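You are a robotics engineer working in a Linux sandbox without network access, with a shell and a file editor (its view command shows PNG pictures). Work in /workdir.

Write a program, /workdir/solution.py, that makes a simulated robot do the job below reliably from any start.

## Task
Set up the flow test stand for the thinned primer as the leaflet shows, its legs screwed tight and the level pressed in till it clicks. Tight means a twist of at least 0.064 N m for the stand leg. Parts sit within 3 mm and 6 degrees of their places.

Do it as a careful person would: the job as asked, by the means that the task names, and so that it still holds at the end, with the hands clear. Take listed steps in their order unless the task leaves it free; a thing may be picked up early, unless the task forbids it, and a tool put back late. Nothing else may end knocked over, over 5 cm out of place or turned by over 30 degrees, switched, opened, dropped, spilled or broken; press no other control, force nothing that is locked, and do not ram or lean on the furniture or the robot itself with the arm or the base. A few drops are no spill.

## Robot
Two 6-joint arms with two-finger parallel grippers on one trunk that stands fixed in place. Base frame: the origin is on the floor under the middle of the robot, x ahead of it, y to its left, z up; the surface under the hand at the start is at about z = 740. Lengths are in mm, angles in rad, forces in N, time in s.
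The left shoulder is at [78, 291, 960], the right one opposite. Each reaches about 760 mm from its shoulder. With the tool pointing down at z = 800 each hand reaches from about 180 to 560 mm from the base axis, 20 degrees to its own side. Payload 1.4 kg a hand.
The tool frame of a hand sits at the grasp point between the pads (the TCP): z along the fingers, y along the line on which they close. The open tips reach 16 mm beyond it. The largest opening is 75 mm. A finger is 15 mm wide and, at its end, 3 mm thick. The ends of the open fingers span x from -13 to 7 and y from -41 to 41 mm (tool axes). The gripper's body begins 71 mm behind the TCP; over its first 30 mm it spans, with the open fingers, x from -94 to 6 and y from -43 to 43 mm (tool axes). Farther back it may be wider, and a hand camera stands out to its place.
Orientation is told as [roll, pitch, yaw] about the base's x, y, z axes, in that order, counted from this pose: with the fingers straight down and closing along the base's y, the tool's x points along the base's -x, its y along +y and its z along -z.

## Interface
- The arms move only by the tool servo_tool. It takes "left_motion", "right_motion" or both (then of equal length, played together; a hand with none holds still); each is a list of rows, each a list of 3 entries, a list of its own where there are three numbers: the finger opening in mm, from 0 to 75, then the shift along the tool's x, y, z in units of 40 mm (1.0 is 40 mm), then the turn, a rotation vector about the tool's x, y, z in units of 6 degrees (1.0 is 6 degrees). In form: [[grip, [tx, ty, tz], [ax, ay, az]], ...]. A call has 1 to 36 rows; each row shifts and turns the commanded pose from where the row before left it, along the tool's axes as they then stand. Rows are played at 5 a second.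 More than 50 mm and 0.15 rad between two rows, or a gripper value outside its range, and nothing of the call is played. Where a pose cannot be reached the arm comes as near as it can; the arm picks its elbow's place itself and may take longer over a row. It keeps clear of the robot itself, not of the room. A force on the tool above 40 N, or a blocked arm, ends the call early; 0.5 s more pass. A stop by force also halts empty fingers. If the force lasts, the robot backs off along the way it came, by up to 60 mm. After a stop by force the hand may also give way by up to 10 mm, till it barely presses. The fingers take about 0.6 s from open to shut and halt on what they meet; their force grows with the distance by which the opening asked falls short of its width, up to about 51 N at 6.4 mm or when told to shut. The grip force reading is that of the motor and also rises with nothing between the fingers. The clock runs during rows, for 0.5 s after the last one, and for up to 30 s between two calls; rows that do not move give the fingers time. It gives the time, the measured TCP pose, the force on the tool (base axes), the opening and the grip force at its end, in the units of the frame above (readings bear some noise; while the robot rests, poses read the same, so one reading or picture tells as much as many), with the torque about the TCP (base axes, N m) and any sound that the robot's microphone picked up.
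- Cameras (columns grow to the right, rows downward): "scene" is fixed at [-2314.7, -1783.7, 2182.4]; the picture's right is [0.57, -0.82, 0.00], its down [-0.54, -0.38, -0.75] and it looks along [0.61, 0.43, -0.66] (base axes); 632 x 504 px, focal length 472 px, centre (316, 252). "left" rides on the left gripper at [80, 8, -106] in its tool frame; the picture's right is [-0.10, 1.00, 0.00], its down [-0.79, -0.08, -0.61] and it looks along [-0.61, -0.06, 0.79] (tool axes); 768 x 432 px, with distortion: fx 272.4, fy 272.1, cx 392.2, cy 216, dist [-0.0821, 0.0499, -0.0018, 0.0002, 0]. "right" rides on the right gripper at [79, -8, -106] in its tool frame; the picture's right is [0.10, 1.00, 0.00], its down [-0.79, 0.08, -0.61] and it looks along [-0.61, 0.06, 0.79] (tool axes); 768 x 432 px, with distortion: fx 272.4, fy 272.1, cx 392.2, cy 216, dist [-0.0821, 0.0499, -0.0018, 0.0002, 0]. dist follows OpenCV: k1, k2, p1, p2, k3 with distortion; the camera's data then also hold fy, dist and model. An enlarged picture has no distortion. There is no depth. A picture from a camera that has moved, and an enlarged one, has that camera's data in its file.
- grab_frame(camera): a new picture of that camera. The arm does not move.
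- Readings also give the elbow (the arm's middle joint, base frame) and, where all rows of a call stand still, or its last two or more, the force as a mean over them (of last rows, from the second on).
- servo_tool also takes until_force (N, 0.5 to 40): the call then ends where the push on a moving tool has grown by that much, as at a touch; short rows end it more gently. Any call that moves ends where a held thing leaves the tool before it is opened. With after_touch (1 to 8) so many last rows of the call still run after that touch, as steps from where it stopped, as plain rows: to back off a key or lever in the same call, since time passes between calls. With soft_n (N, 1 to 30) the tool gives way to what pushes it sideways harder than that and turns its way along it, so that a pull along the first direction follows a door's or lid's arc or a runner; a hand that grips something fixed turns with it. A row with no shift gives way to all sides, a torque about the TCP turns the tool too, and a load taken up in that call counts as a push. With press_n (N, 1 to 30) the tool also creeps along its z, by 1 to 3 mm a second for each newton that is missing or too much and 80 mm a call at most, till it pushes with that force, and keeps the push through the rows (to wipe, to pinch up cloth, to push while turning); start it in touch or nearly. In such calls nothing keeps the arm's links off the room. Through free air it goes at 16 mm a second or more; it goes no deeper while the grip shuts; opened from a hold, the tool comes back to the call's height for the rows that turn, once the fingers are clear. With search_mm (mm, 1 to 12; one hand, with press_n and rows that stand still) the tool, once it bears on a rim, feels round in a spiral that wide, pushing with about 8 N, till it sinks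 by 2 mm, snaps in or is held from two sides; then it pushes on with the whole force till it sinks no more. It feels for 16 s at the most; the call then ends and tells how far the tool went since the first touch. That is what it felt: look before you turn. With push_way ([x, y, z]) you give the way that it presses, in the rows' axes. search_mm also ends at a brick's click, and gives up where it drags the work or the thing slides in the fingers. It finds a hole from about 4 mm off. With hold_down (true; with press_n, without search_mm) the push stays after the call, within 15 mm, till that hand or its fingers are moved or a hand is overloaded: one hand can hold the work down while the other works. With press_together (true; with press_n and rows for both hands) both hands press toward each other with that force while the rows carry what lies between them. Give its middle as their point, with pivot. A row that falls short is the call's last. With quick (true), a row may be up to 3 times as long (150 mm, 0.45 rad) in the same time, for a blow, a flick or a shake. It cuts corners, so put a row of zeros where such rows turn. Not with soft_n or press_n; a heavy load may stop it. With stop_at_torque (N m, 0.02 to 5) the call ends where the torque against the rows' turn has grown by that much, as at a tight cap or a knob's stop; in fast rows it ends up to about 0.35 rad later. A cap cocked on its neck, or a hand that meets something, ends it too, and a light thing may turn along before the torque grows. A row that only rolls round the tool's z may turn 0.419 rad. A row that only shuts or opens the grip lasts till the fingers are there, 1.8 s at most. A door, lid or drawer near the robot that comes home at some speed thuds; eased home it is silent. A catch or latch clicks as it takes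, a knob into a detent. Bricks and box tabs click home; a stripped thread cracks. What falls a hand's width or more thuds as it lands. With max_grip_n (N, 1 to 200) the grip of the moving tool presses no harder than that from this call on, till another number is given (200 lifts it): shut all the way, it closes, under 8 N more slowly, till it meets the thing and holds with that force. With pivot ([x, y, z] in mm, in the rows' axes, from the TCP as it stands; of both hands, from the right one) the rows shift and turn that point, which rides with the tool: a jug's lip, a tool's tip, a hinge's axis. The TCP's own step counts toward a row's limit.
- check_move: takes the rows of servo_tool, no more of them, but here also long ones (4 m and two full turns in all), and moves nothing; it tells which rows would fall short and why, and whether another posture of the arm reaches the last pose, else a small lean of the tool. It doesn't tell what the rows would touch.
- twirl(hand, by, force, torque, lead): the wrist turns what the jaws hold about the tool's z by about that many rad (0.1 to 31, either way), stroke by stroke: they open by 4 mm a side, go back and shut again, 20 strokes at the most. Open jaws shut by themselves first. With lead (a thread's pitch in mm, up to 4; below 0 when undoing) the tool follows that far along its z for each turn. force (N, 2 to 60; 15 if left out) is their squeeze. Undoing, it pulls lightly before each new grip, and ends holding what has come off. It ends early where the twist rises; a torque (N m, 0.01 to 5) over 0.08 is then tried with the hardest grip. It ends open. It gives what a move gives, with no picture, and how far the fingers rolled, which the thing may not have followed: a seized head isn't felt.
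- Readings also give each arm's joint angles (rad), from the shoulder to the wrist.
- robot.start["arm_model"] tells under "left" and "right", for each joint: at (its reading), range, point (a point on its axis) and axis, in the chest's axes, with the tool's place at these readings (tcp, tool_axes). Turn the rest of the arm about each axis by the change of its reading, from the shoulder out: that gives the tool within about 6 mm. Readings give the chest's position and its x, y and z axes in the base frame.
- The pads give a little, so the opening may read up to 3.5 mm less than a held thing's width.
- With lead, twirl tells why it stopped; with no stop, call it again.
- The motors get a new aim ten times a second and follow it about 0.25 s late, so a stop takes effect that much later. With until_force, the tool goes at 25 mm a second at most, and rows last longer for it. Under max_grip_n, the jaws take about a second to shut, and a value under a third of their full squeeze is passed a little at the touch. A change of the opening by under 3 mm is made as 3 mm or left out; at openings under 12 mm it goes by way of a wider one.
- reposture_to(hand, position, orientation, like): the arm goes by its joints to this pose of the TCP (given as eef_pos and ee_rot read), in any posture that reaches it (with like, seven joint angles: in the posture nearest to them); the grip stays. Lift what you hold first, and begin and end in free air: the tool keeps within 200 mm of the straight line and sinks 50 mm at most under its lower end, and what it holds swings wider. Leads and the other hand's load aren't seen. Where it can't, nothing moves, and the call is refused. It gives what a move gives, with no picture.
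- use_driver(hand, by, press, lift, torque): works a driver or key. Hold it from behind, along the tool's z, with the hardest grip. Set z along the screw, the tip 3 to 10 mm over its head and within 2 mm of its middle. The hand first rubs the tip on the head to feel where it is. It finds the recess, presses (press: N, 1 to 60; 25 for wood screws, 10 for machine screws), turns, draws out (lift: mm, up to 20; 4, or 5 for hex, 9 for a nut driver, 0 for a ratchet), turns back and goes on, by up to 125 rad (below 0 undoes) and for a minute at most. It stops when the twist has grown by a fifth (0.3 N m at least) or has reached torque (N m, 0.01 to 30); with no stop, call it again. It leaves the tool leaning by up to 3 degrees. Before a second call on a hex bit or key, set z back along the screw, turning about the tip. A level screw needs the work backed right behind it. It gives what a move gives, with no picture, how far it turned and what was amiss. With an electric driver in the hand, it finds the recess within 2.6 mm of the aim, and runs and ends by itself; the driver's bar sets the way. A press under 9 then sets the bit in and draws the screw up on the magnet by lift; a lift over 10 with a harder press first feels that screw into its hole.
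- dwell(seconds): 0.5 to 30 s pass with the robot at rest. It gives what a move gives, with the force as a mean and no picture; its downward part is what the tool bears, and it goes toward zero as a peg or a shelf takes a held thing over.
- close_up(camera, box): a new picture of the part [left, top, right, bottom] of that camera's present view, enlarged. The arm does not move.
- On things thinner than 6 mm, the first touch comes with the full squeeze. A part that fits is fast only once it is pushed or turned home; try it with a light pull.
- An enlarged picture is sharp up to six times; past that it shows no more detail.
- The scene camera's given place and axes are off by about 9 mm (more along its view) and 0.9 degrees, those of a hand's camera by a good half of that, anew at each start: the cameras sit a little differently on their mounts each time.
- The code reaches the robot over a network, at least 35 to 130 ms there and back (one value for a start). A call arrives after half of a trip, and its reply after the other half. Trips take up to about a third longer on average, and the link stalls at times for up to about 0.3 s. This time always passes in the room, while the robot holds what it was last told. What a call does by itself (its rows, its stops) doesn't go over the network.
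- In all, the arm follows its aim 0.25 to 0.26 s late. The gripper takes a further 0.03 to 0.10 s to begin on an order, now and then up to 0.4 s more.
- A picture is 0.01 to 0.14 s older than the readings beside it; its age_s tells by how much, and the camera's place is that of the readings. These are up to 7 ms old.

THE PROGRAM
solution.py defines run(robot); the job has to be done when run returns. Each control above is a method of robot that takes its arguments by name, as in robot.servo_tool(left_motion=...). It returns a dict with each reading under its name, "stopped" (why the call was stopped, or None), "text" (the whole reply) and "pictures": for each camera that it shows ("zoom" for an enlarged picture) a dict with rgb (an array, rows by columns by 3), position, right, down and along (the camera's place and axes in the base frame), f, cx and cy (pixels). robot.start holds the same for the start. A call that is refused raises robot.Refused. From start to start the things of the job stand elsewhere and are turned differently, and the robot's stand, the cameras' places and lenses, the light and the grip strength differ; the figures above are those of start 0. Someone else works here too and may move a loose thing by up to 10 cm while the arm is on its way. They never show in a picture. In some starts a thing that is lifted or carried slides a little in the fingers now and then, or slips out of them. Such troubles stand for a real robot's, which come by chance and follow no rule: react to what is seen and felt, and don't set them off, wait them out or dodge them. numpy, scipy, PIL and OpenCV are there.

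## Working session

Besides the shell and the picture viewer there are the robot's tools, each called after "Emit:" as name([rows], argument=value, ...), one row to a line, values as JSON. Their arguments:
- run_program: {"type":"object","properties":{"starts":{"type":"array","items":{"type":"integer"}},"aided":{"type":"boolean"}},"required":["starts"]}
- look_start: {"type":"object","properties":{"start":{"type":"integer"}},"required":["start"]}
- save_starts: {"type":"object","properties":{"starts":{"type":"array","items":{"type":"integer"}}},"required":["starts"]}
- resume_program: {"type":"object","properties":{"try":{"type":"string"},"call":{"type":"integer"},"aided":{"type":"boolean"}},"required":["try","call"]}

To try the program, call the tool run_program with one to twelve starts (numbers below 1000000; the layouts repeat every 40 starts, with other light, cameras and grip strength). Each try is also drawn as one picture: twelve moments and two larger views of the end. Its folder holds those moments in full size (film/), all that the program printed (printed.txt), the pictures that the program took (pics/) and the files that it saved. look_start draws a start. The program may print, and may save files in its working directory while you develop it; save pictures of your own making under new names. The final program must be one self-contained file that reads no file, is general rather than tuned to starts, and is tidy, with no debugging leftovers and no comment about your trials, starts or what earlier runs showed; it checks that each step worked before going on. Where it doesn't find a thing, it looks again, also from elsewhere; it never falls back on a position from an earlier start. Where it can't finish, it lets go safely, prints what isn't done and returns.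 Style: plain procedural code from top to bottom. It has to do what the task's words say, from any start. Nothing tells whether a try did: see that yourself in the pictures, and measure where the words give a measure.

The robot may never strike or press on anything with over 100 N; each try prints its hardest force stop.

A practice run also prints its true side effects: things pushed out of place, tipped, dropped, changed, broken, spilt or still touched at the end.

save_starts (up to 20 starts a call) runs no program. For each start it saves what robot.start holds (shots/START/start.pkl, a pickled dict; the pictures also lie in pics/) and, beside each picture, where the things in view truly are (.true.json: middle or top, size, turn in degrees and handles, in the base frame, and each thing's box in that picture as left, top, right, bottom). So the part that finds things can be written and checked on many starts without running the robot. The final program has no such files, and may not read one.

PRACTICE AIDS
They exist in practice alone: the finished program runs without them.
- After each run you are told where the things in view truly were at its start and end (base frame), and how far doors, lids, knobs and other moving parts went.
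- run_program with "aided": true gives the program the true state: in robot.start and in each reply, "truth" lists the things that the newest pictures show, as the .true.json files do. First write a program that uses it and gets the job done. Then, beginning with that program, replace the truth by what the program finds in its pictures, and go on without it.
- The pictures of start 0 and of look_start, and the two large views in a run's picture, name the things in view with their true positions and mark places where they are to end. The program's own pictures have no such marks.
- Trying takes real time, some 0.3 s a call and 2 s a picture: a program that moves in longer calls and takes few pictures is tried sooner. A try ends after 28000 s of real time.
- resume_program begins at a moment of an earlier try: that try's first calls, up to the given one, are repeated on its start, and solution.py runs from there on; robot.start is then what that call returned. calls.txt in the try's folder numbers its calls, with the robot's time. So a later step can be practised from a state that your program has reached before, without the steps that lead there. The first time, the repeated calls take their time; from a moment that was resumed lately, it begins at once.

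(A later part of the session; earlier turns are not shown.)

```bash
cd /workdir; cat src/10_geometry.py src/20_drawings.py src/30_arms.py
```

```text
"""Sets up the flow test stand as its leaflet shows.

The hand cameras find everything by fitting drawings of the parts to the edges
in their pictures. The same fits show where the hands truly are, so each look
also corrects the arms' readings. Lengths are in mm, angles in rad. Poses are
4 x 4 frames in the bench frame: its origin lies on the bench top under the
beaker's seat, with x away from the robot, y to the left and z up.
"""
from itertools import chain, islice, product

import cv2
import numpy as np
from numpy.linalg import inv, norm
from scipy.spatial import ConvexHull
from scipy.spatial.transform import Rotation

X, Y, Z = np.eye(3)
HANDS = ("left", "right")
DICE = np.random.default_rng(0)


# ---------------------------------------------------------------- frames

def shift(x=0.0, y=0.0, z=0.0):
    place = np.stack(np.broadcast_arrays(x, y, z), -1)
    T = np.tile(np.eye(4), place.shape[:-1] + (1, 1))
    T[..., :3, 3] = place
    return T


def spin(axis, angle):
    """Frames turned about the x (0), y (1) or z (2) axis."""
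    T = np.tile(np.eye(4), np.shape(angle) + (1, 1))
    i, j = (axis + 1) % 3, (axis + 2) % 3
    T[..., i, i] = T[..., j, j] = np.cos(angle)
    T[..., j, i] = np.sin(angle)
    T[..., i, j] = -np.sin(angle)
    return T


def motion(step, about=np.zeros(3)):
    """The frame that turns by the vector step[3:] about a point and shifts by step[:3]."""
    T = np.eye(4)
    T[:3, :3] = cv2.Rodrigues(np.array(step[3:], float))[0]
    T[:3, 3] = about + step[:3] - T[:3, :3] @ about
    return T


def step_between(A, B):
    """The shift and turn that take frame A to frame B."""
    turn = Rotation.from_matrix(B[:3, :3] @ A[:3, :3].T).as_rotvec()
    return np.r_[B[:3, 3] - A[:3, 3], turn]


def carry(T, points):
    return np.atleast_2d(points) @ np.swapaxes(T[..., :3, :3], -1, -2) + T[..., None, :3, 3]


def spread(place, turn):
    """Covariance of a step, from its deviations in mm and rad."""
    return np.diag(np.r_[np.ones(3) * place, np.ones(3) * turn] ** 2 + 1e-12)


def tilt(T):
    return np.arccos(np.clip(T[..., 2, 2], -1, 1))


# ---------------------------------------------------------------- solids

def turned(profile, x=0.0, y=0.0, drawn=True):
    """A solid of revolution from its (radius, height) profile."""
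    profile = np.array(profile, float)
    r = profile[:, 0].max()
    return dict(profile=profile, at=np.array([x, y, 0.0]), drawn=drawn,
                low=np.array([x - r, y - r, profile[:, 1].min()]),
                high=np.array([x + r, y + r, profile[:, 1].max()]))


def disc(r, z, x=0.0, y=0.0):
    return turned([(r, z), (0, z)], x, y)


def rod(r, z0, z1, x=0.0, y=0.0):
    return turned([(0, z0), (r, z0), (r, z1), (0, z1)], x, y, drawn=False)


def hull(corners, lines=(), bore=0.0):
    """A convex solid, drawn by the given lines, with a round hole through its middle."""
    corners = np.array(corners, float)
    planes = np.unique(ConvexHull(corners).equations.round(6), axis=0)
    return dict(corners=corners, planes=planes, lines=np.array(lines, float), bore=bore,
                drawn=len(lines) > 0, low=corners.min(0), high=corners.max(0))


def block(x0, x1, y0, y1, z0, z1, drawn=True, bore=0.0):
    corners = np.array([(x, y, z) for x in (x0, x1) for y in (y0, y1) for z in (z0, z1)])
    lines = [corners[[i, i | bit]] for i in range(8) for bit in (1, 2, 4) if not i & bit]
    if z1 - z0 < 0.5:
        lines = [line for line in lines if line[:, 2].min() == z1]
    return hull(corners, lines if drawn else (), bore)


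def along(a, b, pace):
    """Points and directions along a line."""
    length = norm(b - a)
    n = max(1, round(length / pace))
    return np.c_[a + np.outer((np.arange(n) + 0.5) / n, b - a), np.tile((b - a) / length, (n, 1))]


def outline(solid, eye, pace):
    """Points and directions along a solid's edges and its contour for that eye."""
    if "planes" in solid:
        return [along(a, b, pace) for a, b in solid["lines"]]
    at, profile = solid["at"], solid["profile"]
    e = eye - at
    curves = []
    for r, z in np.unique(profile[profile[:, 0] > 0], axis=0):
        a = np.linspace(0, 2 * np.pi, max(8, round(2 * np.pi * r / pace)), endpoint=False)
        c, s = np.cos(a), np.sin(a)
        curves.append(np.stack([at[0] + r * c, at[1] + r * s, z + 0 * a, -s, c, 0 * a], 1))
    for (r0, z0), (r1, z1) in zip(profile, profile[1:]):
        if z1 - z0 > 2:
            c = (r0 + (r1 - r0) / (z1 - z0) * (e[2] - z0)) / (np.hypot(e[0], e[1]) + 1e-9)
            for side in (1, -1) if abs(c) < 1 else ():
                a = np.arctan2(e[1], e[0]) + side * np.arccos(c)
                out = np.array([np.cos(a), np.sin(a), 0])
                curves.append(along(at + r0 * out + z0 * Z, at + r1 * out + z1 * Z, pace))
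    return curves


def hides(solid, eye, points):
    """Which of the points the solid hides from the eye."""
    ray = eye - points
    near = 0.3 / norm(ray, axis=1)
    with np.errstate(all="ignore"):
        if "planes" in solid:
            planes = solid["planes"]
            slope = ray @ planes[:, :3].T + 1e-12
            t = -(points @ planes[:, :3].T + planes[:, 3] + 0.03) / slope
            t0 = np.maximum(np.where(slope < 0, t, 0).max(1), 0.1 * near)
            t1 = np.minimum(np.where(slope > 0, t, 1).min(1), 1)
            middle = (solid["low"] + solid["high"]) / 2
            wide = [norm((points - middle + ray * t[:, None])[:, :2], axis=1) for t in (t0, t1)]
            return (t0 < t1) & (np.maximum(*wide) > solid["bore"] + 0.05)
        p = points - solid["at"]
        hit = np.zeros(len(p), bool)
        for (r0, z0), (r1, z1) in zip(solid["profile"], solid["profile"][1:]):
            if z0 == z1:
                t = (z0 - p[:, 2]) / ray[:, 2]
                r = np.hypot(p[:, 0] + t * ray[:, 0], p[:, 1] + t * ray[:, 1])
                hit |= (t > near) & (t < 1) & ((r - r0) * (r - r1) < 0)
                continue
            k = (r1 - r0) / (z1 - z0)
            r, rise = r0 + k * (p[:, 2] - z0), k * ray[:, 2]
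            a = ray[:, 0] ** 2 + ray[:, 1] ** 2 - rise ** 2
            b = p[:, 0] * ray[:, 0] + p[:, 1] * ray[:, 1] - r * rise
            root = np.sqrt(b * b - a * (p[:, 0] ** 2 + p[:, 1] ** 2 - r * r))
            for t in ((root - b) / a, (-root - b) / a):
                z = p[:, 2] + t * ray[:, 2]
                hit |= (t > near) & (t < 1) & ((z - z0) * (z - z1) < 0)
        return hit


def distance(solid, points):
    """How far the points lie outside the solid; negative within."""
    if "planes" in solid:
        outside = (points @ solid["planes"][:, :3].T + solid["planes"][:, 3]).max(1)
        if solid["bore"]:
            middle = (solid["low"] + solid["high"]) / 2
            outside = np.maximum(outside, solid["bore"] - norm((points - middle)[:, :2], axis=1))
        return outside
    r, z = norm((points - solid["at"])[:, :2], axis=1), points[:, 2]
    least, within = np.full(len(r), np.inf), np.zeros(len(r), bool)
    for (r0, z0), (r1, z1) in zip(solid["profile"], solid["profile"][1:]):
        dr, dz = r1 - r0, z1 - z0
        t = np.clip(((r - r0) * dr + (z - z0) * dz) / (dr * dr + dz * dz), 0, 1)
        least = np.minimum(least, np.hypot(r - r0 - t * dr, z - z0 - t * dz))
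        if dz:
            within ^= ((z0 > z) != (z1 > z)) & (r0 + dr * (z - z0) / dz > r)
    return np.where(within, -least, least)


def skin(solids, pace):
    """Points spread over the solids' surfaces."""
    points = []
    for solid in solids:
        if "planes" in solid:
            for a, b, c in solid["corners"][ConvexHull(solid["corners"]).simplices]:
                n = int(max(norm(b - a), norm(c - a), norm(c - b)) / pace * 2) + 1
                points += [a + (b - a) * i / n + (c - a) * j / n
                           for i in range(n + 1) for j in range(n + 1 - i)]
            continue
        for a, b in zip(solid["profile"], solid["profile"][1:]):
            for r, z in np.linspace(a, b, int(norm(b - a) / pace) + 2):
                turn = np.linspace(0, 2 * np.pi, int(2 * np.pi * r / pace) + 1, endpoint=False)
                points += list(solid["at"] + np.c_[r * np.cos(turn), r * np.sin(turn), z + 0 * turn])
    points = np.array(points)
    points = points[np.argsort(-norm(points - points.mean(0), axis=1))]
    kept = points[np.unique(np.floor(points / pace), axis=0, return_index=True)[1]]
    return np.vstack([kept, points[ConvexHull(points).vertices]])


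def hidden(things, eye, points):
    """Which of the points any of the things hides from the eye."""
    gone = np.zeros(len(points), bool)
    ray = points - eye
    ray /= norm(ray, axis=1)[:, None]
    for thing in things:
        back = inv(thing["T"])
        own_eye, own_points, own_ray = carry(back, eye)[0], carry(back, points), ray @ back[:3, :3].T
        for solid in thing["solids"]:
            middle, size = (solid["low"] + solid["high"]) / 2 - own_eye, solid["high"] - solid["low"]
            near = np.flatnonzero((middle @ middle - (own_ray @ middle) ** 2 < size @ size / 4) & ~gone)
            if len(near):
                gone[near] = hides(solid, own_eye, own_points[near])
    return gone


def clearance(T, points, things, enough):
    """For each frame, how far the points that ride on it keep from the things."""
    least = np.full(len(T), float(enough))
    middle = (points.min(0) + points.max(0)) / 2
    size = norm(points - middle, axis=1).max()
    for thing in things:
        own = inv(thing["T"]) @ T
        centres = carry(own, middle)[:, 0]
        for solid in thing["solids"]:
            low, high = solid["low"], solid["high"]
            rows = np.flatnonzero(norm(centres - np.clip(centres, low, high), axis=1) < size + least)
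            if len(rows):
                moved = carry(own[rows], points)
                near = np.nonzero(((moved > low - enough) & (moved < high + enough)).all(2))
                np.minimum.at(least, rows[near[0]], distance(solid, moved[near]))
    return least


# ---------------------------------------------------------------- drawings of the bench and the parts

PLATE_TOP, TRAY_TOP = 12.0, 6.0
STUDS = [(54.0, 0.0), (-22.82, 48.94), (-22.82, -48.94)]
SOCKET = (-48.0, 0.0)
BRACKETS = (5.1, -105.1)
LEG_PEGS, RING_PEG = [(-150, 140), (-150, 190), (-150, 240)], (10, 190)


def board(x0, x1, y0, y1, low, top, screw_inset, screw_top):
    """A board that is screwed to the bench at its corners."""
    return [block(x0, x1, y0, y1, low, top)] + [
        disc(3.3, screw_top, x, y)
        for x in (x0 + screw_inset[0], x1 - screw_inset[0])
        for y in (y0 + screw_inset[1], y1 - screw_inset[1])]


def holder(x, half, top, bore):
    return [block(x - half, x + half, -240 - half, -240 + half, TRAY_TOP, top, bore=bore),
            disc(bore, top, x, -240), disc(bore, TRAY_TOP, x, -240)]


BASE_PLATE = (
    board(-64.6, 79.5, -144.5, 79.5, 1.5, 11.1, (10.55, 11.5), 13.15)
    + [turned([(31.8, 12), (31.8, 19), (29, 19), (27, 17.15), (27, 12)])]
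    + [turned([(3, 12), (3, 22.7), (2, 24.2), (0, 24.2)], x, y) for x, y in STUDS]
    + [block(-28.73, 39.02, y, y + 2.7, 12, 19.9) for y in (-131.02, -81.98)]
    + [block(x, x + 2.7, y, y + 11, 12, 19.9) for x in (-28.73, 36.32) for y in (-128.32, -92.98)])
LEG_TRAY = board(-185, 80, 110, 270, 1, 5.9, (8, 8), 7.15)
HOLDER_STRIP = (board(-185, 80, -285, -195, 1, 5.9, (8, 8), 7.15)
                + holder(30, 32.7, 58, 25.7) + holder(-70, 29, 20, 22) + holder(-150, 17.7, 18, 4.6))
GUN_TRAY = board(-190, 115, -625, -420, 1, 5.9, (8, 8), 7.15)
BENCH_TOP = (-238, 445, -420, 440)
ROOM = [block(-238, 445, -1500, 440, -60, 0, False),
        block(-900, 500, 440, 500, -60, 900, False),
        block(445, 500, -1500, 440, -60, 900, False)]
SPRAY_GUN = [block(-180, 105, -615, -432, 0, 62, False),
             block(-180, 350, -1200, -630, 0, 280, False),
             block(125, 350, -1000, -510, 0, 280, False)]
CHEST = [block(-200, 135, -120, 120, 300, 1150, False)]
SHEET = [(-97.5, 210, 1), (-97.5, -210, 1), (36.5, -210, 266), (36.5, 210, 266)]
LEAFLET = [hull(SHEET + [(96.5, 210, 0), (96.5, -210, 0)], [(SHEET[i - 1], SHEET[i]) for i in range(4)])]

LEG = [turned([(0, 0), (8, 0), (8, 13), (8, 80.8), (9, 80.8), (9, 110), (4, 110), (4, 122.5), (2.5, 124), (0, 124)])]
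BEAKER = [turned([(0, 0), (26, 0), (26, 15), (26, 27), (26, 39), (26, 51), (26, 60), (24, 60), (24, 2), (0, 2)])]
CUP = [turned([(0, 0), (5.2, 0), (5.2, 6.5), (25, 22), (25, 50), (29, 50), (29, 66), (22.9, 66), (21.8, 65),
               (21.8, 23), (0, 9)])]
SIEVE = [turned([(0, 0), (19.9, 0), (22.2, 12), (29, 12), (29, 28), (26.9, 28), (18.4, 1.2), (0, 1.2)])]
LEVEL = [turned([(0, 0), (3.85, 0), (3.85, 8.5), (11, 8.5), (11, 19.9), (10.4, 20.6), (9, 21), (4, 21),
                 (2.4, 21), (0, 21)])]
RING = ([turned([(25.7, 0), (68, 0), (68, 8), (25.7, 8), (25.7, 0)]),
         turned([(10.8, 8), (10.8, 10.7), (4.5, 10.7), (0, 10.7)], *SOCKET)]
        + [disc(4.6, 8, x, y) for x, y in STUDS])
WATCH = [hull([(sx * (30 - a), sy * (22 - b), 8.5 + sz * (8.5 - c))
               for sx in (1, -1) for sy in (1, -1) for sz in (1, -1)
               for a, b, c in ((0, 3, 3), (3, 0, 3), (3, 3, 0))],
              [line for side in (1, -1) for out, z in ((0.8, 15.6), (0.4, 2)) for line in (
                  [(side * (30 - out), y, z) for y in (-18, 18)], [(x, side * (22 - out), z) for x in (-26, 26)])]),
         block(3.5, 24.5, -18, 18, 17, 17.4), disc(5.5, 18, -14, 10), disc(5.5, 18, -14, -10)]

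FINGER_EDGE = np.array([
    (5.95, 24.93, -54.45), (5.88, 19.88, -41.94), (5.88, 13.09, -25.98), (5.54, 7.39, -11.23),
    (5.66, 4.87, 3.02), (5.8, 2.66, 14.56), (4.93, 0.17, 15.37), (-3.1, 0, 14.99), (-8.05, 0, 11.1),
    (-17.46, 0, 0.95), (-30.97, 0.89, -14.03), (-44.06, 1.75, -29.46)])
FINGER_CUTS = [(16, -6, 2.9), (0, -19.5, 5.6), (-11, -29.5, 7.6), (-38, -58, 18.5), (-55, -96, 25.5), (-63, -96, 25.5)]
FINGER = [hull([(x, y, z) for z, back, thick in pair for x in (back, 6) for y in (0, thick)])
          for pair in zip(FINGER_CUTS, FINGER_CUTS[1:])]
FINGER_EDGES = hull(FINGER[0]["corners"], list(zip(FINGER_EDGE, FINGER_EDGE[1:])))
PALM = [block(-95, 6, -43, 43, -87, -60, False), block(-96, -44, -22, 22, -108, -87, False),
        rod(31, -200, -87, -44)]
CAMERA = [block(-20, 75, -13, 13, -128, -116, False), block(68, 106, -24, 24, -141, -103, False)]


# ---------------------------------------------------------------- the arms, as read and as they truly stand

SHOULDERS = {"left": np.array([60.0, 300, 960]), "right": np.array([60.0, -300, 960])}
FLANGE = shift(166.3, 0, -44) @ spin(1, np.pi / 2)
JOINT_LOW = np.array([-2.5, -1.535, 0.035, -1.535, -1.535, -2.059])
JOINT_HIGH = np.array([2.5, 2.059, 3.054, 1.535, 1.535, 2.059])
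JOINT_AXES = (2, 1, 1, 1, 2, 0)
FRICTION = np.array([0.004, 0.013, 0.011, 0.008, 0.007, 0.005])
STIFFNESS = np.array([80e3, 80e3, 80e3, 10e3, 10e3, 10e3])
FINGERTIP = shift(4, 0, 15.4)
TOOL_DOWN = np.diag([-1.0, 1, -1, 1])

# What may be wrong in one arm's readings: joint zeros, sag, play, its base and its hand.
ARM_ERRORS = np.r_[[0.04] * 6, [0.01] * 6, [0.003] * 6, [1.0] * 3, [0.7] * 3, [0.004] * 3]
ERRORS = np.r_[300, 300, 6, 0.002, 0.002, 0.5, ARM_ERRORS, ARM_ERRORS]

STATE = {}
ARMS = {}
THINGS = {}


def hand_pose(x, y, z, pitch, yaw):
    """A tool frame with the fingers leaning forward by pitch, toward the heading yaw."""
    return shift(x, y, z) @ spin(2, yaw) @ spin(1, -pitch) @ TOOL_DOWN


def links(hand, q):
    """The frames of the six joints and of the tool, in the robot's base frame."""
    q = np.asarray(q)
    offsets = (SHOULDERS[hand], (20, 0, 0), (264, 0, 0), (245, 0, 60), (74, 0, 0), (0, 0, 0))
    frames, T = [], np.eye(4)
    for j, (offset, axis) in enumerate(zip(offsets, JOINT_AXES)):
        T = T @ shift(*offset) @ spin(axis, q[..., j] - (np.pi / 2 if j == 1 else 0))
        frames.append(T)
    return frames + [T @ FLANGE]


def jacobian(frames):
    """How the tool shifts and turns with each joint."""
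    axes = np.array([F[:3, axis] for F, axis in zip(frames, JOINT_AXES)])
    return np.c_[np.cross(axes, frames[6][:3, 3] - np.array([F[:3, 3] for F in frames[:6]])), axes].T


def joints(hand, T):
    """The joint angles for tool frames in the base frame, and their room to the nearest limit."""
    T = T @ inv(FLANGE)
    wrist = T[..., :3, 3] - SHOULDERS[hand]
    swing = np.arctan2(wrist[..., 1], wrist[..., 0])
    M = spin(2, -swing) @ T
    dip = np.arctan2(-M[..., 2, 0], M[..., 0, 0])
    dip = (dip + np.pi / 2) % (2 * np.pi) - np.pi / 2
    out = np.hypot(wrist[..., 0], wrist[..., 1]) - 20 - 74 * np.cos(dip)
    down = -wrist[..., 2] - 74 * np.sin(dip)
    upper, fore, crank = 264, np.hypot(245, 60), np.arctan2(60, 245)
    stretch = (out ** 2 + down ** 2 - upper ** 2 - fore ** 2) / (2 * upper * fore)
    bend = np.arccos(np.clip(stretch, -1, 1))
    lift = np.arctan2(down, out) - np.arctan2(fore * np.sin(bend), upper + fore * np.cos(bend))
    q = np.stack([swing, lift + np.pi / 2, bend + crank, dip - lift - bend - crank,
                  np.arcsin(np.clip(M[..., 1, 0], -1, 1)), np.arctan2(-M[..., 1, 2], M[..., 1, 1])], -1)
    room = np.minimum(q - JOINT_LOW, JOINT_HIGH - q).min(-1)
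    return q, np.minimum(room, 2 * (0.97 - stretch))


def arm_errors(hand):
    return slice(6, 33) if hand == "left" else slice(33, 60)


def levers(hand, q):
    """How much the arm's weight loads each joint."""
    frames = links(hand, q)
    mass = frames[6][..., :3, :] @ np.array([-44, 0, -110, 1])
    return np.stack([np.cross(mass - T[..., :3, 3], -Z / 400)[..., None, :] @ T[..., :3, axis, None]
                     for T, axis in zip(frames, JOINT_AXES)], -1)[..., 0, 0, :]


def mounts(hand):
    """Where the arm's base stands in the bench frame, and the hand on its flange."""
    errors = STATE["errors"]
    own = errors[arm_errors(hand)]
    return STATE["base"] @ shift(*own[18:21]), motion(own[21:27])


def misread(hand, q, push):
    own = STATE["errors"][arm_errors(hand)]
    return own[:6] + own[6:12] * levers(hand, q) + own[12:18] * push


def true_links(hand, q, push=0.0):
    """The frames of the joints and the tool in the bench frame, for joint angles as read."""
    base, mount = mounts(hand)
    frames = [base @ T for T in links(hand, q + misread(hand, q, push))]
    return frames[:6] + [frames[6] @ mount]


def true_joints(hand, T):
    """The joint angles, as they will be read, that bring the tool to frames in the bench frame."""
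    base, mount = mounts(hand)
    q, room = joints(hand, inv(base) @ T @ inv(mount))
    q = q - misread(hand, q, 0.0)
    return q, np.minimum(room, np.minimum(q - JOINT_LOW, JOINT_HIGH - q).min(-1))


def pushing(hand):
    """Which way each motor leans against its joint's friction."""
    return np.clip((ARMS[hand]["aim"] - ARMS[hand]["q"]) / FRICTION, -1, 1)


def tool(hand):
    """Where the tool is now: by the corrected readings and the last look from near this posture."""
    arm = ARMS[hand]
    T = true_links(hand, arm["q"], pushing(hand))[6]
    q, miss = arm["miss"]
    return motion(miss * np.exp(-4 * np.sum((arm["q"] - q) ** 2)), T[:3, 3]) @ T


def sensitivity(hand, q, push):
    """The tool's frame, and how it moves with each of the errors."""
    frames = true_links(hand, q, push)
    T, by_joint = frames[6], jacobian(frames)
    J = np.zeros((6, len(ERRORS)))
    J[:, :6] = np.eye(6)
    J[:3, 3:6] = np.cross(np.eye(3), T[:3, 3]).T
    J[:, arm_errors(hand)] = np.c_[by_joint, by_joint * levers(hand, q), by_joint * push,
                                   np.r_[STATE["base"][:3, :3], np.zeros((3, 3))], np.kron(np.eye(2), T[:3, :3])]
    return T, J


def calibrate():
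    """Fits the robot's place and the errors of its readings to all sightings of the hands."""
    for _ in range(2):
        known = np.diag(ERRORS ** -2.0)
        pull = -known @ STATE["errors"]
        for hand, q, push, seen, doubt in STATE["sightings"]:
            T, J = sensitivity(hand, q, push)
            miss, weight = step_between(T, seen), inv(doubt + spread(0.4, 0.003))
            weight /= 1 + (miss @ weight @ miss / 40 if len(STATE["sightings"]) > 8 else 0)
            known += J.T @ weight @ J
            pull += J.T @ weight @ miss
        STATE["doubt"] = inv(known)
        step = STATE["doubt"] @ pull
        STATE["errors"] += step
        STATE["base"] = motion(step[:6]) @ STATE["base"]


def tool_doubt(hand):
    """The covariance of the tool's pose as the corrected readings give it."""
    J = sensitivity(hand, ARMS[hand]["q"], pushing(hand))[1]
    return J @ STATE["doubt"] @ J.T + spread(0.8, 0.005)


def gripper(T, gap):
    """The hand with its fingers that far open, as things."""
    return [dict(solids=PALM + CAMERA, T=T)] + [
        dict(solids=FINGER, T=T @ np.diag([1, side, 1, 1]) @ shift(0, gap / 2, 0)) for side in (1, -1)]


def forearm(hand):
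    """An arm's links and its hand, as things."""
    frames = true_links(hand, ARMS[hand]["q"])
    return [dict(solids=[block(-45, 310, -42, 42, -42, 42, False)], T=frames[1]),
            dict(solids=[block(-45, 285, -40, 40, -42, 98, False)], T=frames[2]),
            dict(solids=[block(-40, 110, -38, 38, -40, 105, False)], T=frames[3])
            ] + gripper(frames[6], ARMS[hand]["gap"])


def other(hand):
    return HANDS[1 - HANDS.index(hand)]
```

```bash
cd /workdir; cat src/40_driving.py src/50_seeing.py src/58_parts.py src/72_looking.py
```

```text
# ---------------------------------------------------------------- driving the arms

WEIGHTS = np.array([1, 1, 0.45, 40, 40, 40])


class Trouble(Exception):
    """A step did not go as it should."""


def read(reply):
    """Takes the joint angles from a reply, refined by its reading of the tool's position."""
    STATE["reply"] = reply
    for hand, side in zip(HANDS, (1, -1)):
        q = np.delete(reply[hand + "_joint angles"], 2) - [0, 0, 0, 0, np.pi / 2, 0]
        q *= [-side, 1, 1, 1, side, -side]
        frames = links(hand, q)
        J = jacobian(frames)[:3]
        q += J.T @ np.linalg.solve(J @ J.T + 6e4 * np.eye(3), reply[hand + "_eef_pos"] - frames[6][:3, 3])
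        ARMS[hand].update(q=q, gap=reply[hand + "_finger_gap"])


def wake(robot):
    STATE.clear()
    THINGS.clear()
    STATE.update(robot=robot, errors=np.zeros(len(ERRORS)), doubt=np.diag(ERRORS ** 2), sightings=[],
                 base=shift(0, 0, -740), heard="", whim=0.0)
    for hand in HANDS:
        ARMS[hand] = dict(grip=75.0, miss=(np.zeros(6), np.zeros(6)), holds=None)
    read(robot.start)
    for arm in ARMS.values():
        arm["aim"] = arm["q"].copy()


def paced(hand, path, speed):
    """Joint angles along a path from where the arm stands, one set for each row, easing in and out."""
    path = np.vstack([ARMS[hand]["q"], path])
    fine = np.vstack([np.linspace(a, b, 12, endpoint=False) for a, b in zip(path, path[1:])] + [path[-1]])
    T = links(hand, fine)[6]
    turn = Rotation.from_matrix(T[1:, :3, :3] @ np.swapaxes(T[:-1, :3, :3], 1, 2)).magnitude()
    effort = np.max([norm(np.diff(T[:, :3, 3], axis=0), axis=1), 270 * turn,
                     200 * np.abs(np.diff(fine, axis=0)).max(1)], 0)
    covered = np.r_[0, np.cumsum(effort + 1e-9)]
    n = int(covered[-1] / speed) + (4 if covered[-1] > speed / 2 else 1)
    stride = np.minimum(np.minimum(np.arange(n) + 1, n - np.arange(n)), 3)
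    marks = np.cumsum(stride) / stride.sum() * covered[-1]
    return np.array([np.interp(marks, covered, column) for column in fine.T]).T


def play(hand, aims, **options):
    """Plays a list of aims (joint angles) for a hand, in the steps of 0.1 mm and 0.01 degrees that the robot takes."""
    arm = ARMS[hand]
    for first in range(0, len(aims), 36):
        rows, command = [], links(hand, arm["aim"])[6]
        for T in links(hand, aims[first:first + 36])[6]:
            step = inv(command) @ T
            way, turn = step[:3, 3].round(1), Rotation.from_matrix(step[:3, :3]).as_rotvec(degrees=True).round(2)
            rows.append([arm["grip"], (way / 40).tolist(), (turn / 6).tolist()])
            command = command @ motion(np.r_[way, np.radians(turn)])
        reply = STATE["robot"].servo_tool(**{hand + "_motion": rows}, **options)
        read(reply)
        arm["aim"] = joints(hand, command)[0]
        STATE["heard"] += reply["text"]
        if reply["stopped"]:
            arm["aim"] = arm["q"].copy()
            if "left the tool" in reply["stopped"]:
                arm["holds"] = None
            raise Trouble(f"the {hand} arm was stopped: {reply['stopped']}")


def set_grip(hand, gap, force=None):
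    ARMS[hand]["grip"] = float(np.clip(gap, 0, 75))
    play(hand, [ARMS[hand]["aim"]] * 2, **({"max_grip_n": force} if force else {}))


def follow(hand, path, speed, free=True):
    """Moves through joint angles; each motor is aimed ahead by as much as its friction holds it back."""
    arm = ARMS[hand]
    rows = np.vstack([arm["q"], paced(hand, path, speed)])
    lean, aims = arm["aim"] - arm["q"], []
    for i in range(1, len(rows)):
        ahead = rows[min(i + 2, len(rows) - 1)] - rows[max(i - 3, 0)]
        way = np.sign(ahead) * (np.abs(ahead) > 0.001)
        drag = FRICTION * np.minimum(0.4 + np.abs(ahead) / FRICTION / 2, 1)
        lean = np.where(way * lean < drag * way ** 2, way * drag, lean)
        aims.append(rows[i] + lean)
    play(hand, aims + aims[-1:])
    if free:
        lean = arm["aim"] - arm["q"]
        lean += 0.2 * (np.abs(ahead) > 0.01) * (way * FRICTION - lean)
        arm["aim"] = arm["q"] + np.clip(lean, -1.6 * FRICTION, 1.6 * FRICTION)


def line(hand, *goals):
    """The joint angles that take the tool straight from pose to pose."""
    poses = [tool(hand)]
    for goal in goals:
        start = poses[-1]
        step = step_between(start, goal)
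        parts = np.linspace(0, 1, 2 + int(norm(step[:3]) / 10 + norm(step[3:]) / 0.1))[1:]
        poses += [motion(part * step, start[:3, 3]) @ start for part in parts]
    q, room = true_joints(hand, np.array(poses))
    if room[1:].min() < min(room[0], 0) - 0.02:
        raise Trouble(f"the {hand} arm does not reach that far")
    return q[1:] + ARMS[hand]["q"] - q[0]


def nudge(hand, goal, point, free=True):
    """One move toward a pose, minding most a point that rides on the tool; tells how far off the tool was."""
    here = tool(hand) @ point
    miss = WEIGHTS * step_between(here, goal @ point)
    if norm(miss) > 5:
        return follow(hand, line(hand, goal), 8.0, free)
    J = WEIGHTS[:, None] * jacobian(true_links(hand, ARMS[hand]["q"])[:6] + [here])
    follow(hand, [ARMS[hand]["q"] + np.linalg.solve(J.T @ J + 2500 * np.eye(6), J.T @ miss)], 8.0, free)


def glide(hand, goal, within=1.5, point=np.eye(4), rounds=8):
    """Brings the tool straight to a pose in free air."""
    for _ in range(rounds):
        if norm(WEIGHTS * step_between(tool(hand) @ point, goal @ point)) < within:
            break
        nudge(hand, goal, point)


# ---------------------------------------------------------------- pictures, and fitting drawings to their edges

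FULL_VIEW = (0, 0, 768, 432)


def snap(hand, box=FULL_VIEW):
    """A picture of a part of the hand camera's view."""
    shot = STATE["robot"].close_up(camera=hand, box=[int(round(side)) for side in box])["pictures"]["zoom"]
    return develop(hand, shot)


def develop(hand, shot):
    arm = ARMS[hand]
    if "lens" not in arm:
        T = shift(*shot["position"])
        T[:3, :3] = Rotation.from_matrix(np.c_[shot["right"], shot["down"], shot["along"]]).as_matrix()
        arm["lens"] = inv(links(hand, arm["q"])[6]) @ T
    tones = cv2.GaussianBlur(np.sqrt(shot["rgb"].astype(np.float32) + 4), (0, 0), 0.8)
    grain = np.median(norm(tones[::3, 2::3] - tones[::3, :-2:3][:, :tones[0, 2::3].shape[0]], axis=2)) / 2
    T = tool(hand)
    return dict(hand=hand, rgb=shot["rgb"], tones=tones, faint=0.1 + 1.5 * grain, f=shot["f"],
                middle=np.array([shot["cx"], shot["cy"]]) - 0.5, size=np.array(tones.shape[1::-1]),
                cam=T @ arm["lens"], gap=arm["gap"], others=forearm(other(hand)))


def project(pic, points):
    """Pixels and depths of points."""
    own = (points - pic["cam"][:3, 3]) @ pic["cam"][:3, :3]
    return own[..., :2] / np.maximum(own[..., 2:], 1e-3) * pic["f"] + pic["middle"], own[..., 2]


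def framed(pic, points, border=3):
    pixels, depth = project(pic, points)
    return (depth > 15) & (pixels > border).all(-1) & (pixels < pic["size"] - 1 - border).all(-1)


def in_the_way(pic):
    """The parts of the robot that may hide things in this picture."""
    hand = gripper(pic["cam"] @ inv(ARMS[pic["hand"]]["lens"]), pic["gap"] - 0.8)
    hand[0]["solids"] = PALM
    for finger in hand[1:]:
        finger["T"] = finger["T"] @ shift(0.4, 0, 0.4) @ np.diag([1.03, 1.12, 1, 1])
    return hand + pic["others"]


def edges(things, pic, blockers, stride=4.0):
    """Points and directions of the things' edges that the picture shows."""
    eye, found = pic["cam"][:3, 3], [np.zeros((0, 6))]
    for thing in things:
        own_eye = carry(inv(thing["T"]), eye)[0]
        curves = []
        for solid in thing["solids"]:
            if solid["drawn"]:
                away = norm((solid["low"] + solid["high"]) / 2 - own_eye)
                curves += outline(solid, own_eye, max(0.8, stride * away / pic["f"]))
        if curves:
            E = np.vstack(curves)
            found.append(np.c_[carry(thing["T"], E[:, :3]), E[:, 3:] @ thing["T"][:3, :3].T])
    E = np.vstack(found)
    E = E[framed(pic, E[:, :3])]
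    return E[~hidden(blockers, eye, E[:, :3])]


def crossings(pic, pixels, normals, reach):
    """Offsets and strengths of the four best edges that cross each normal."""
    offsets = np.arange(-reach - 1, reach + 1.01, 0.5)
    sideways = normals[:, None, ::-1] * [1.5, -1.5]
    grid = pixels[:, None] + offsets[:, None] * normals[:, None]
    a, b, c = (cv2.remap(pic["tones"], (grid + side * sideways).astype(np.float32), None, cv2.INTER_LINEAR,
                         borderMode=cv2.BORDER_REPLICATE) for side in (-1, 0, 1))
    mean, slant = (a + b + c) / 3, (c - a)[:, 2:-2] / 3
    rise = mean[:, 2:] - mean[:, :-2]
    rise = np.sqrt(np.einsum("ijk,ijk->ij", rise, rise))
    peaks = (rise[:, 1:-1] > rise[:, :-2]) & (rise[:, 1:-1] >= rise[:, 2:])
    peaks = peaks * (rise[:, 1:-1] - 1.2 * np.sqrt(np.einsum("ijk,ijk->ij", slant, slant)))
    best, row = np.argsort(-peaks, axis=1)[:, :4], np.arange(len(pixels))[:, None]
    a, b, c = (rise[row, best + i] for i in range(3))
    strength = np.clip(peaks[row, best] / pic["faint"] - 0.5, 0, None)
    return (offsets[best + 2] + np.clip(0.25 * (a - c) / np.minimum(a - 2 * b + c, -1e-6), -0.3, 0.3),
            strength / (strength + 1))


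def measure(pic, E, about, doubt):
    """How edge points move in the picture with a step, and where edges truly lie; in units of tolerance."""
    pixels, depth = project(pic, E[:, :3])
    ahead = project(pic, E[:, :3] + 0.1 * E[:, 3:])[0] - pixels
    normals = ahead[:, ::-1] * [1, -1] / (norm(ahead, axis=1)[:, None] + 1e-9)
    scale = (pic["f"] / depth)[:, None]
    push = np.c_[normals, -np.sum(normals * (pixels - pic["middle"]), 1) / pic["f"]] @ pic["cam"][:3, :3].T * scale
    J = np.c_[push, np.cross(E[:, :3] - about, push)]
    wander = np.sqrt(np.percentile(np.einsum("ij,jk,ik->i", J, doubt, J), 80))
    offsets, strength = crossings(pic, pixels, normals, round(np.clip(2.5 * wander + 2, 3, 36)))
    tolerance = np.hypot(0.6, 0.13 * scale)
    return J / tolerance, offsets / tolerance, strength


def best_step(J, offsets, strength, expected, prior, doubt, tries):
    """The step that lays most edge points on edges, sought from many beginnings."""
    def match(steps, width, rows=slice(None)):
        miss = (offsets[rows] - (steps @ J[rows].T)[..., None]).astype(np.float32) / np.float32(width)
        return strength[rows] / (1 + miss * miss) ** 2

    known = inv(prior)
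    wander = np.sqrt(np.mean(np.einsum("ij,jk,ik->i", J, doubt, J)))
    steps = np.zeros((1, 6))
    if tries > 1:
        few = DICE.permutation(len(J))[:200]
        steps = DICE.normal(size=(60 * tries, 6)) @ np.linalg.cholesky(doubt).T * DICE.uniform(0.3, 1.4, (60 * tries, 1))
        merit = match(steps, 1.5 + 0.2 * wander, few).max(2).sum(1)
        steps = np.vstack([np.zeros(6), steps[np.argsort(-merit)[:tries]]])
    squares = (J[:, :, None] * J[:, None]).reshape(-1, 36)
    worth = 0.25 / max(1.0, len(J) / 500) ** 0.5
    for width in np.geomspace(2 + 0.25 * wander, 1.5, 7):
        weights = match(steps, width) ** 2
        target = (weights * offsets).sum(2) / (weights.sum(2) + 1e-12)
        weight = np.sqrt(weights.max(2)) * worth * (1.5 / width) ** 2
        sure = (weight @ squares).reshape(-1, 6, 6)
        steps = np.linalg.solve(sure + known, ((weight * target) @ J + known @ expected)[..., None])[..., 0]
    fits = match(steps, 1.5).max(2)
    i = np.argmax(worth * fits.sum(1) - 0.5 * np.einsum("ij,jk,ik->i", steps - expected, known, steps - expected))
    return steps[i], sure[i], fits[i].mean()


def fit(things, pics, prior, about, blockers, rounds=3, tries=12, stride=4.0):
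    """The motion that lays the things' edges on the pictures' edges, its information, the fit's quality and size."""
    total, sure, quality, count = np.eye(4), np.zeros((6, 6)), 0.0, 0
    doubt = prior
    for turn in range(rounds):
        moved = [dict(thing, T=total @ thing["T"]) for thing in things]
        pivot = carry(total, about)[0]
        found = [(pic, edges(moved, pic, blockers(pic, moved), stride)) for pic in pics]
        found = [measure(pic, E, pivot, doubt) for pic, E in found if len(E)]
        count = sum(len(f[0]) for f in found)
        if count < 15:
            return total, np.zeros((6, 6)), 0.0, count
        expected = step_between(total @ shift(*about), shift(*about))
        step, sure, quality = best_step(*(np.vstack(f) for f in zip(*found)), expected, prior, doubt,
                                        tries if turn < rounds - 1 else 1)
        total = motion(step, pivot) @ total
        doubt = inv(sure / 30 + 4 * inv(doubt))
    return total, sure, quality, count


def scenery(*but):
    return [thing for name, thing in THINGS.items() if name not in but]


def find_lens(hand, pics):
    """Finds the camera's true place on the hand from the fingers' outline."""
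    arm = ARMS[hand]
    for prior in (spread(5, 0.006), spread(1, 0.004)):
        pics = [dict(pic, cam=arm["lens"]) for pic in pics]
        fingers = [dict(finger, solids=[FINGER_EDGES]) for finger in gripper(np.eye(4), pics[0]["gap"])[1:]]
        T, _, quality, _ = fit(fingers, pics, prior, arm["lens"][:3, 3], lambda pic, moved: [], 4, 30, 3.0)
        arm["lens"] = inv(T) @ arm["lens"]
    return quality


def locate(pics, rounds=3, tries=8):
    """Finds where the pictures of one hand were taken from, by the fixed things that they show."""
    hand = pics[0]["hand"]
    arm, T = ARMS[hand], tool(hand)
    for pic in pics:
        pic["cam"] = T @ arm["lens"]
    marks = [thing for thing in THINGS.values() if thing.get("fixed")]
    rest = [thing for thing in THINGS.values() if not thing.get("fixed")]
    fixed, sure, quality, count = fit(marks, pics, tool_doubt(hand), T[:3, 3],
                                      lambda pic, moved: moved + rest + in_the_way(pic), rounds, tries, 5.0)
    if quality < 0.25 or count < 60:
        return 0.0
    seen = inv(fixed) @ T
    for pic in pics:
        pic["cam"] = seen @ arm["lens"]
    STATE["sightings"].append((hand, arm["q"], pushing(hand), seen, inv(sure + inv(spread(30, 0.2)))))
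    calibrate()
    arm["miss"] = arm["q"], step_between(true_links(hand, arm["q"], pushing(hand))[6], seen)
    return quality


def fit_part(part, pics, prior, known, about=None, tries=12):
    """The part's pose that fits the pictures best, and how well it fits."""
    about = carry(part["T"], part["middle"])[0] if about is None else about
    moved, _, quality, _ = fit([part], pics, prior, about,
                               lambda pic, moved: moved + known + in_the_way(pic), 4, tries, 4.0)
    return moved @ part["T"], quality


# ---------------------------------------------------------------- the loose parts

# Colours as hue, width of hue, least and most saturation, and most brightness.
SHINY, GREY, BLACK = (0, 181, 0, 1, 1), (0, 181, 0, 0.33, 1), (0, 181, 0, 0.5, 0.17)
RED, YELLOW, LIME = (3, 17, 0.5, 1, 1), (45, 20, 0.42, 1, 1), (70, 18, 0.4, 1, 1)
BRASS, BLUE, BROWN = (37, 19, 0.42, 1, 1), (212, 25, 0.3, 1, 1), (25, 20, 0.3, 1, 1)


def part(solids, colour, marks=(), is_round=True, **more):
    """A part with its colour, and with marks of other colours: each a colour and points on its surface."""
    points = skin(solids, 7)
    middle = Z * points[:, 2].max() / 2
    return dict(more, solids=solids, skin=points, middle=middle, size=norm(points - middle, axis=1).max(),
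                colour=colour, marks=marks, round=is_round)


def patch(x, y, z, r):
    return np.array([(x + r * np.cos(a), y + r * np.sin(a), z) for a in np.arange(12) * np.pi / 6])


ANY_WAY = (0, 90, 180, 270)
SIDEWAYS = (np.pi / 2, -np.pi / 2)
WATCH_SIDES = ([(x, 0, 3, 14.5, way, 44) for x in (-17, 0, 17) for way in (0, np.pi)]
               + [(0, y, 3, 14.5, way, 60) for y in (-9, 0, 9) for way in SIDEWAYS])

# Each part: the squeeze that it needs, the tilts (degrees) at which it rests, those at which it may be set down.
PARTS = {
    "leaflet": part(LEAFLET, GREY, is_round=False, rests=[0], hints=[(240.0, 0, 130)]),
    "ring": part(RING, BLACK, [(BRASS, patch(*SOCKET, 10.8, 7.5))], False, force=200, rests=[0], stops=[0],
                 hints=[(*RING_PEG, 24.0)],
                 grips=grips([(46, 0, 0, 8, way, 44) for way in SIDEWAYS], headings=HEADINGS)),
    "leg": part(LEG, SHINY, force=30, rests=[0, 89], stops=[0, 89], hints=[(*peg, 68.0) for peg in LEG_PEGS],
                grips=grips([(0, 0, 81, 110, 0, 18)], ANY_WAY)),
    "sieve": part(SIEVE, RED, force=15, rests=[0, 12, 53, 90, 180], stops=[0, 53, 90],
                  grips=grips([(0, 0, 12, 28, 0, 58)], ANY_WAY)),
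    "stopwatch": part(WATCH, YELLOW, [(RED, patch(-14, 10, 18.1, 2.5))], False, force=25, rests=[0], stops=[0],
                      grips=grips(WATCH_SIDES)),
    "cup": part(CUP, GREY, force=30, rests=[0, 48, 82, 180], stops=[0, 82, 48],
                grips=grips([(0, 0, 50, 66, 0, 58)], ANY_WAY)),
    "beaker": part(BEAKER, GREY, force=15, rests=[0, 90, 180], stops=[0, 90],
                   grips=grips([(0, 0, 40, 60, 0, 52)] + [(25, 0, 44, 60, way, 2) for way in SIDEWAYS], ANY_WAY)),
    "level": part(LEVEL, BRASS, [(LIME, patch(0, 0, 21.1, 6.5))], force=25, rests=[0, 50, 90, 180], stops=[90, 110],
                  grips=grips([(0, 0, 8.5, 20.5, 0, 22)], ANY_WAY)),
}
LOOSE = ["leaflet", "sieve", "stopwatch", "ring", "leg 1", "leg 2", "leg 3", "beaker", "cup", "level"]


# ---------------------------------------------------------------- looking around

# Where the left hand goes to overlook the bench (base frame): x, y, z, pitch and heading. The right one mirrors it.
OUTLOOKS = [(375, 120, 1060, 0.35, -0.15), (280, 130, 990, 0.0, -0.1), (330, 290, 980, 0.15, -0.25),
            (470, 190, 1030, 0.45, -0.45), (440, 300, 1040, 0.5, 0.0)]
FINGER_VIEW = (160, 130, 620, 388)
ANY_TILT = np.arange(0, 181, 15)


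def outlook(hand, place):
    side = 1 if hand == "left" else -1
    return hand_pose(*np.multiply(place, [1, side, 1, 1, side]))


def find_bearings():
    """Finds the cameras' places on the hands, and the robot's place at the bench."""
    for place in OUTLOOKS:
        for hand in HANDS:
            follow(hand, [joints(hand, outlook(hand, place))[0]], 30)
            if "lens" not in ARMS[hand]:
                find_lens(hand, [snap(hand, FINGER_VIEW)])
                set_grip(hand, 0)
        pics = [snap(hand) for hand in HANDS]
        if find_bench(pics) and min(locate([pic], 5, 40) for pic in pics) > 0.33:
            return
    raise Trouble("the base plate is not to be seen")


def survey(astray):
    """Pictures of the whole bench, from the outlooks or from places that far beside them."""
    pics = []
    for hand in HANDS:
        set_grip(hand, 0)
    for place in OUTLOOKS:
        for hand in HANDS:
            pose = STATE["base"] @ outlook(hand, place + astray * DICE.uniform(-1, 1, 5) * [1, 1, 0.3, 0.004, 0.004])
            q, room = true_joints(hand, pose[None])
            if room[0] > 0.03 and leeway(hand, q, obstacles(hand))[0][0] > 25:
                travel(hand, pose)
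                pics.append(snap(hand))
                locate(pics[-1:])
    return pics


def peer(point, size, views=2, hands=HANDS):
    """Close pictures of what lies around a point, from as many different sides."""
    around = point + size * np.array([(x, y, 0.2) for x in (-0.6, 0, 0.6) for y in (-0.6, 0, 0.6)])
    poses = np.array([hand_pose(*point, pitch, heading) @ shift(-aside, 0, -back)
                      for pitch in np.radians(np.arange(-25, 51, 15)) for heading in np.radians(np.arange(-80, 81, 20))
                      for aside, back in ((20, 115), (5, 190))])
    park(*hands)
    choices = []
    for hand in hands:
        q, room = true_joints(hand, poses)
        good = np.flatnonzero(room > 0.1)
        for i in good[leeway(hand, q[good], obstacles(hand))[0] > 28] if len(good) else ():
            eye = (poses[i] @ ARMS[hand]["lens"])[:3, 3]
            seen = 1 - hidden([thing for thing in scenery() if not thing.get("sought")], eye, around).mean()
            choices.append([3 * seen - norm(eye - point) / 150, hand, poses[i], (eye - point) / norm(eye - point)])
    pics = []
    for _ in range(min(views, len(choices))):
        _, hand, pose, way = max(choices, key=lambda choice: choice[0] + 0.5 * choice[3][2])
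        for choice in choices:
            choice[0] -= 4 * max(0.7 - norm(choice[3] - way), 0)
        park(other(hand))
        set_grip(hand, 0)
        travel(hand, pose)
        pics += look(hand, point + size * np.r_[np.eye(3), -np.eye(3)], 20)[:1]
    return pics


def search(name, pics, hints=()):
    """Looks for a part in the pictures, first at the hinted spots, and from close by where they leave doubt."""
    part, known, found = PARTS[name.split()[0]], scenery("room"), []
    for spot in chain(hints, islice(spots(part, pics, known), 10)):
        found.append((*best_pose(part, spot, pics, known, part["rests"]), spot))
        sure, T, _ = max(found, key=lambda pose: pose[0])
        if sure > (4.5 if len(found) <= len(hints) else 24 if len(found) > 3 else 45):
            return T
    seen = []
    for sure, T, spot in sorted(found, key=lambda pose: -max(pose[0], 3)):
        spot = carry(T, part["middle"])[0] if sure > 3 else spot
        if len(seen) < 4 and all(norm(spot - old) > part["size"] for old in seen):
            seen.append(spot)
            close = peer(spot, part["size"] + 10)
            sure, T = best_pose(part, spot, close, known, np.union1d(part["rests"], ANY_TILT))
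            if sure > 12:
                return T
    return None


def find_all():
    """Makes sure where every loose thing is: those that are gone from their places are sought anew."""
    for attempt in range(3):
        pics = survey(12 * attempt + 10 * STATE["whim"])
        for name in [name for name in LOOSE if name in THINGS and not THINGS[name].get("fixed")]:
            T, quality = fit_part(THINGS[name], pics, spread(2, 0.03), scenery(name))
            if quality < 0.27:
                del THINGS[name]
            elif not THINGS[name].get("placed") or not near(THINGS[name], T, THINGS[name]["T"]):
                THINGS[name].update(T=settled(THINGS[name], T), placed=False)
        for name in [name for name in LOOSE if name not in THINGS]:
            part = PARTS[name.split()[0]]
            taken = [thing["T"][:2, 3] for thing in THINGS.values() if "skin" in thing]
            T = search(name, pics, [np.array(spot) for spot in part.get("hints", ())
                                    if all(norm(place - spot[:2]) > 15 for place in taken)])
            if T is not None:
                THINGS[name] = dict(part, T=settled(part, T))
                refit(name, pics, spread([1, 1, 0.1], [0.002, 0.002, 0.02 * (not part["round"])]))
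        if all(name in THINGS for name in LOOSE):
            return
    raise Trouble("these are not to be seen: " + ", ".join(name for name in LOOSE if name not in THINGS))


def near(part, T, goal):
    """Whether a part at this pose counts as sitting at the goal."""
    step = step_between(goal @ shift(*part["middle"]), T @ shift(*part["middle"]))
    lean = tilt(inv(goal) @ T) if part["round"] else norm(step[3:])
    return norm(step[:2]) < 2.6 and abs(step[2]) < 3.6 and lean < 0.075
```

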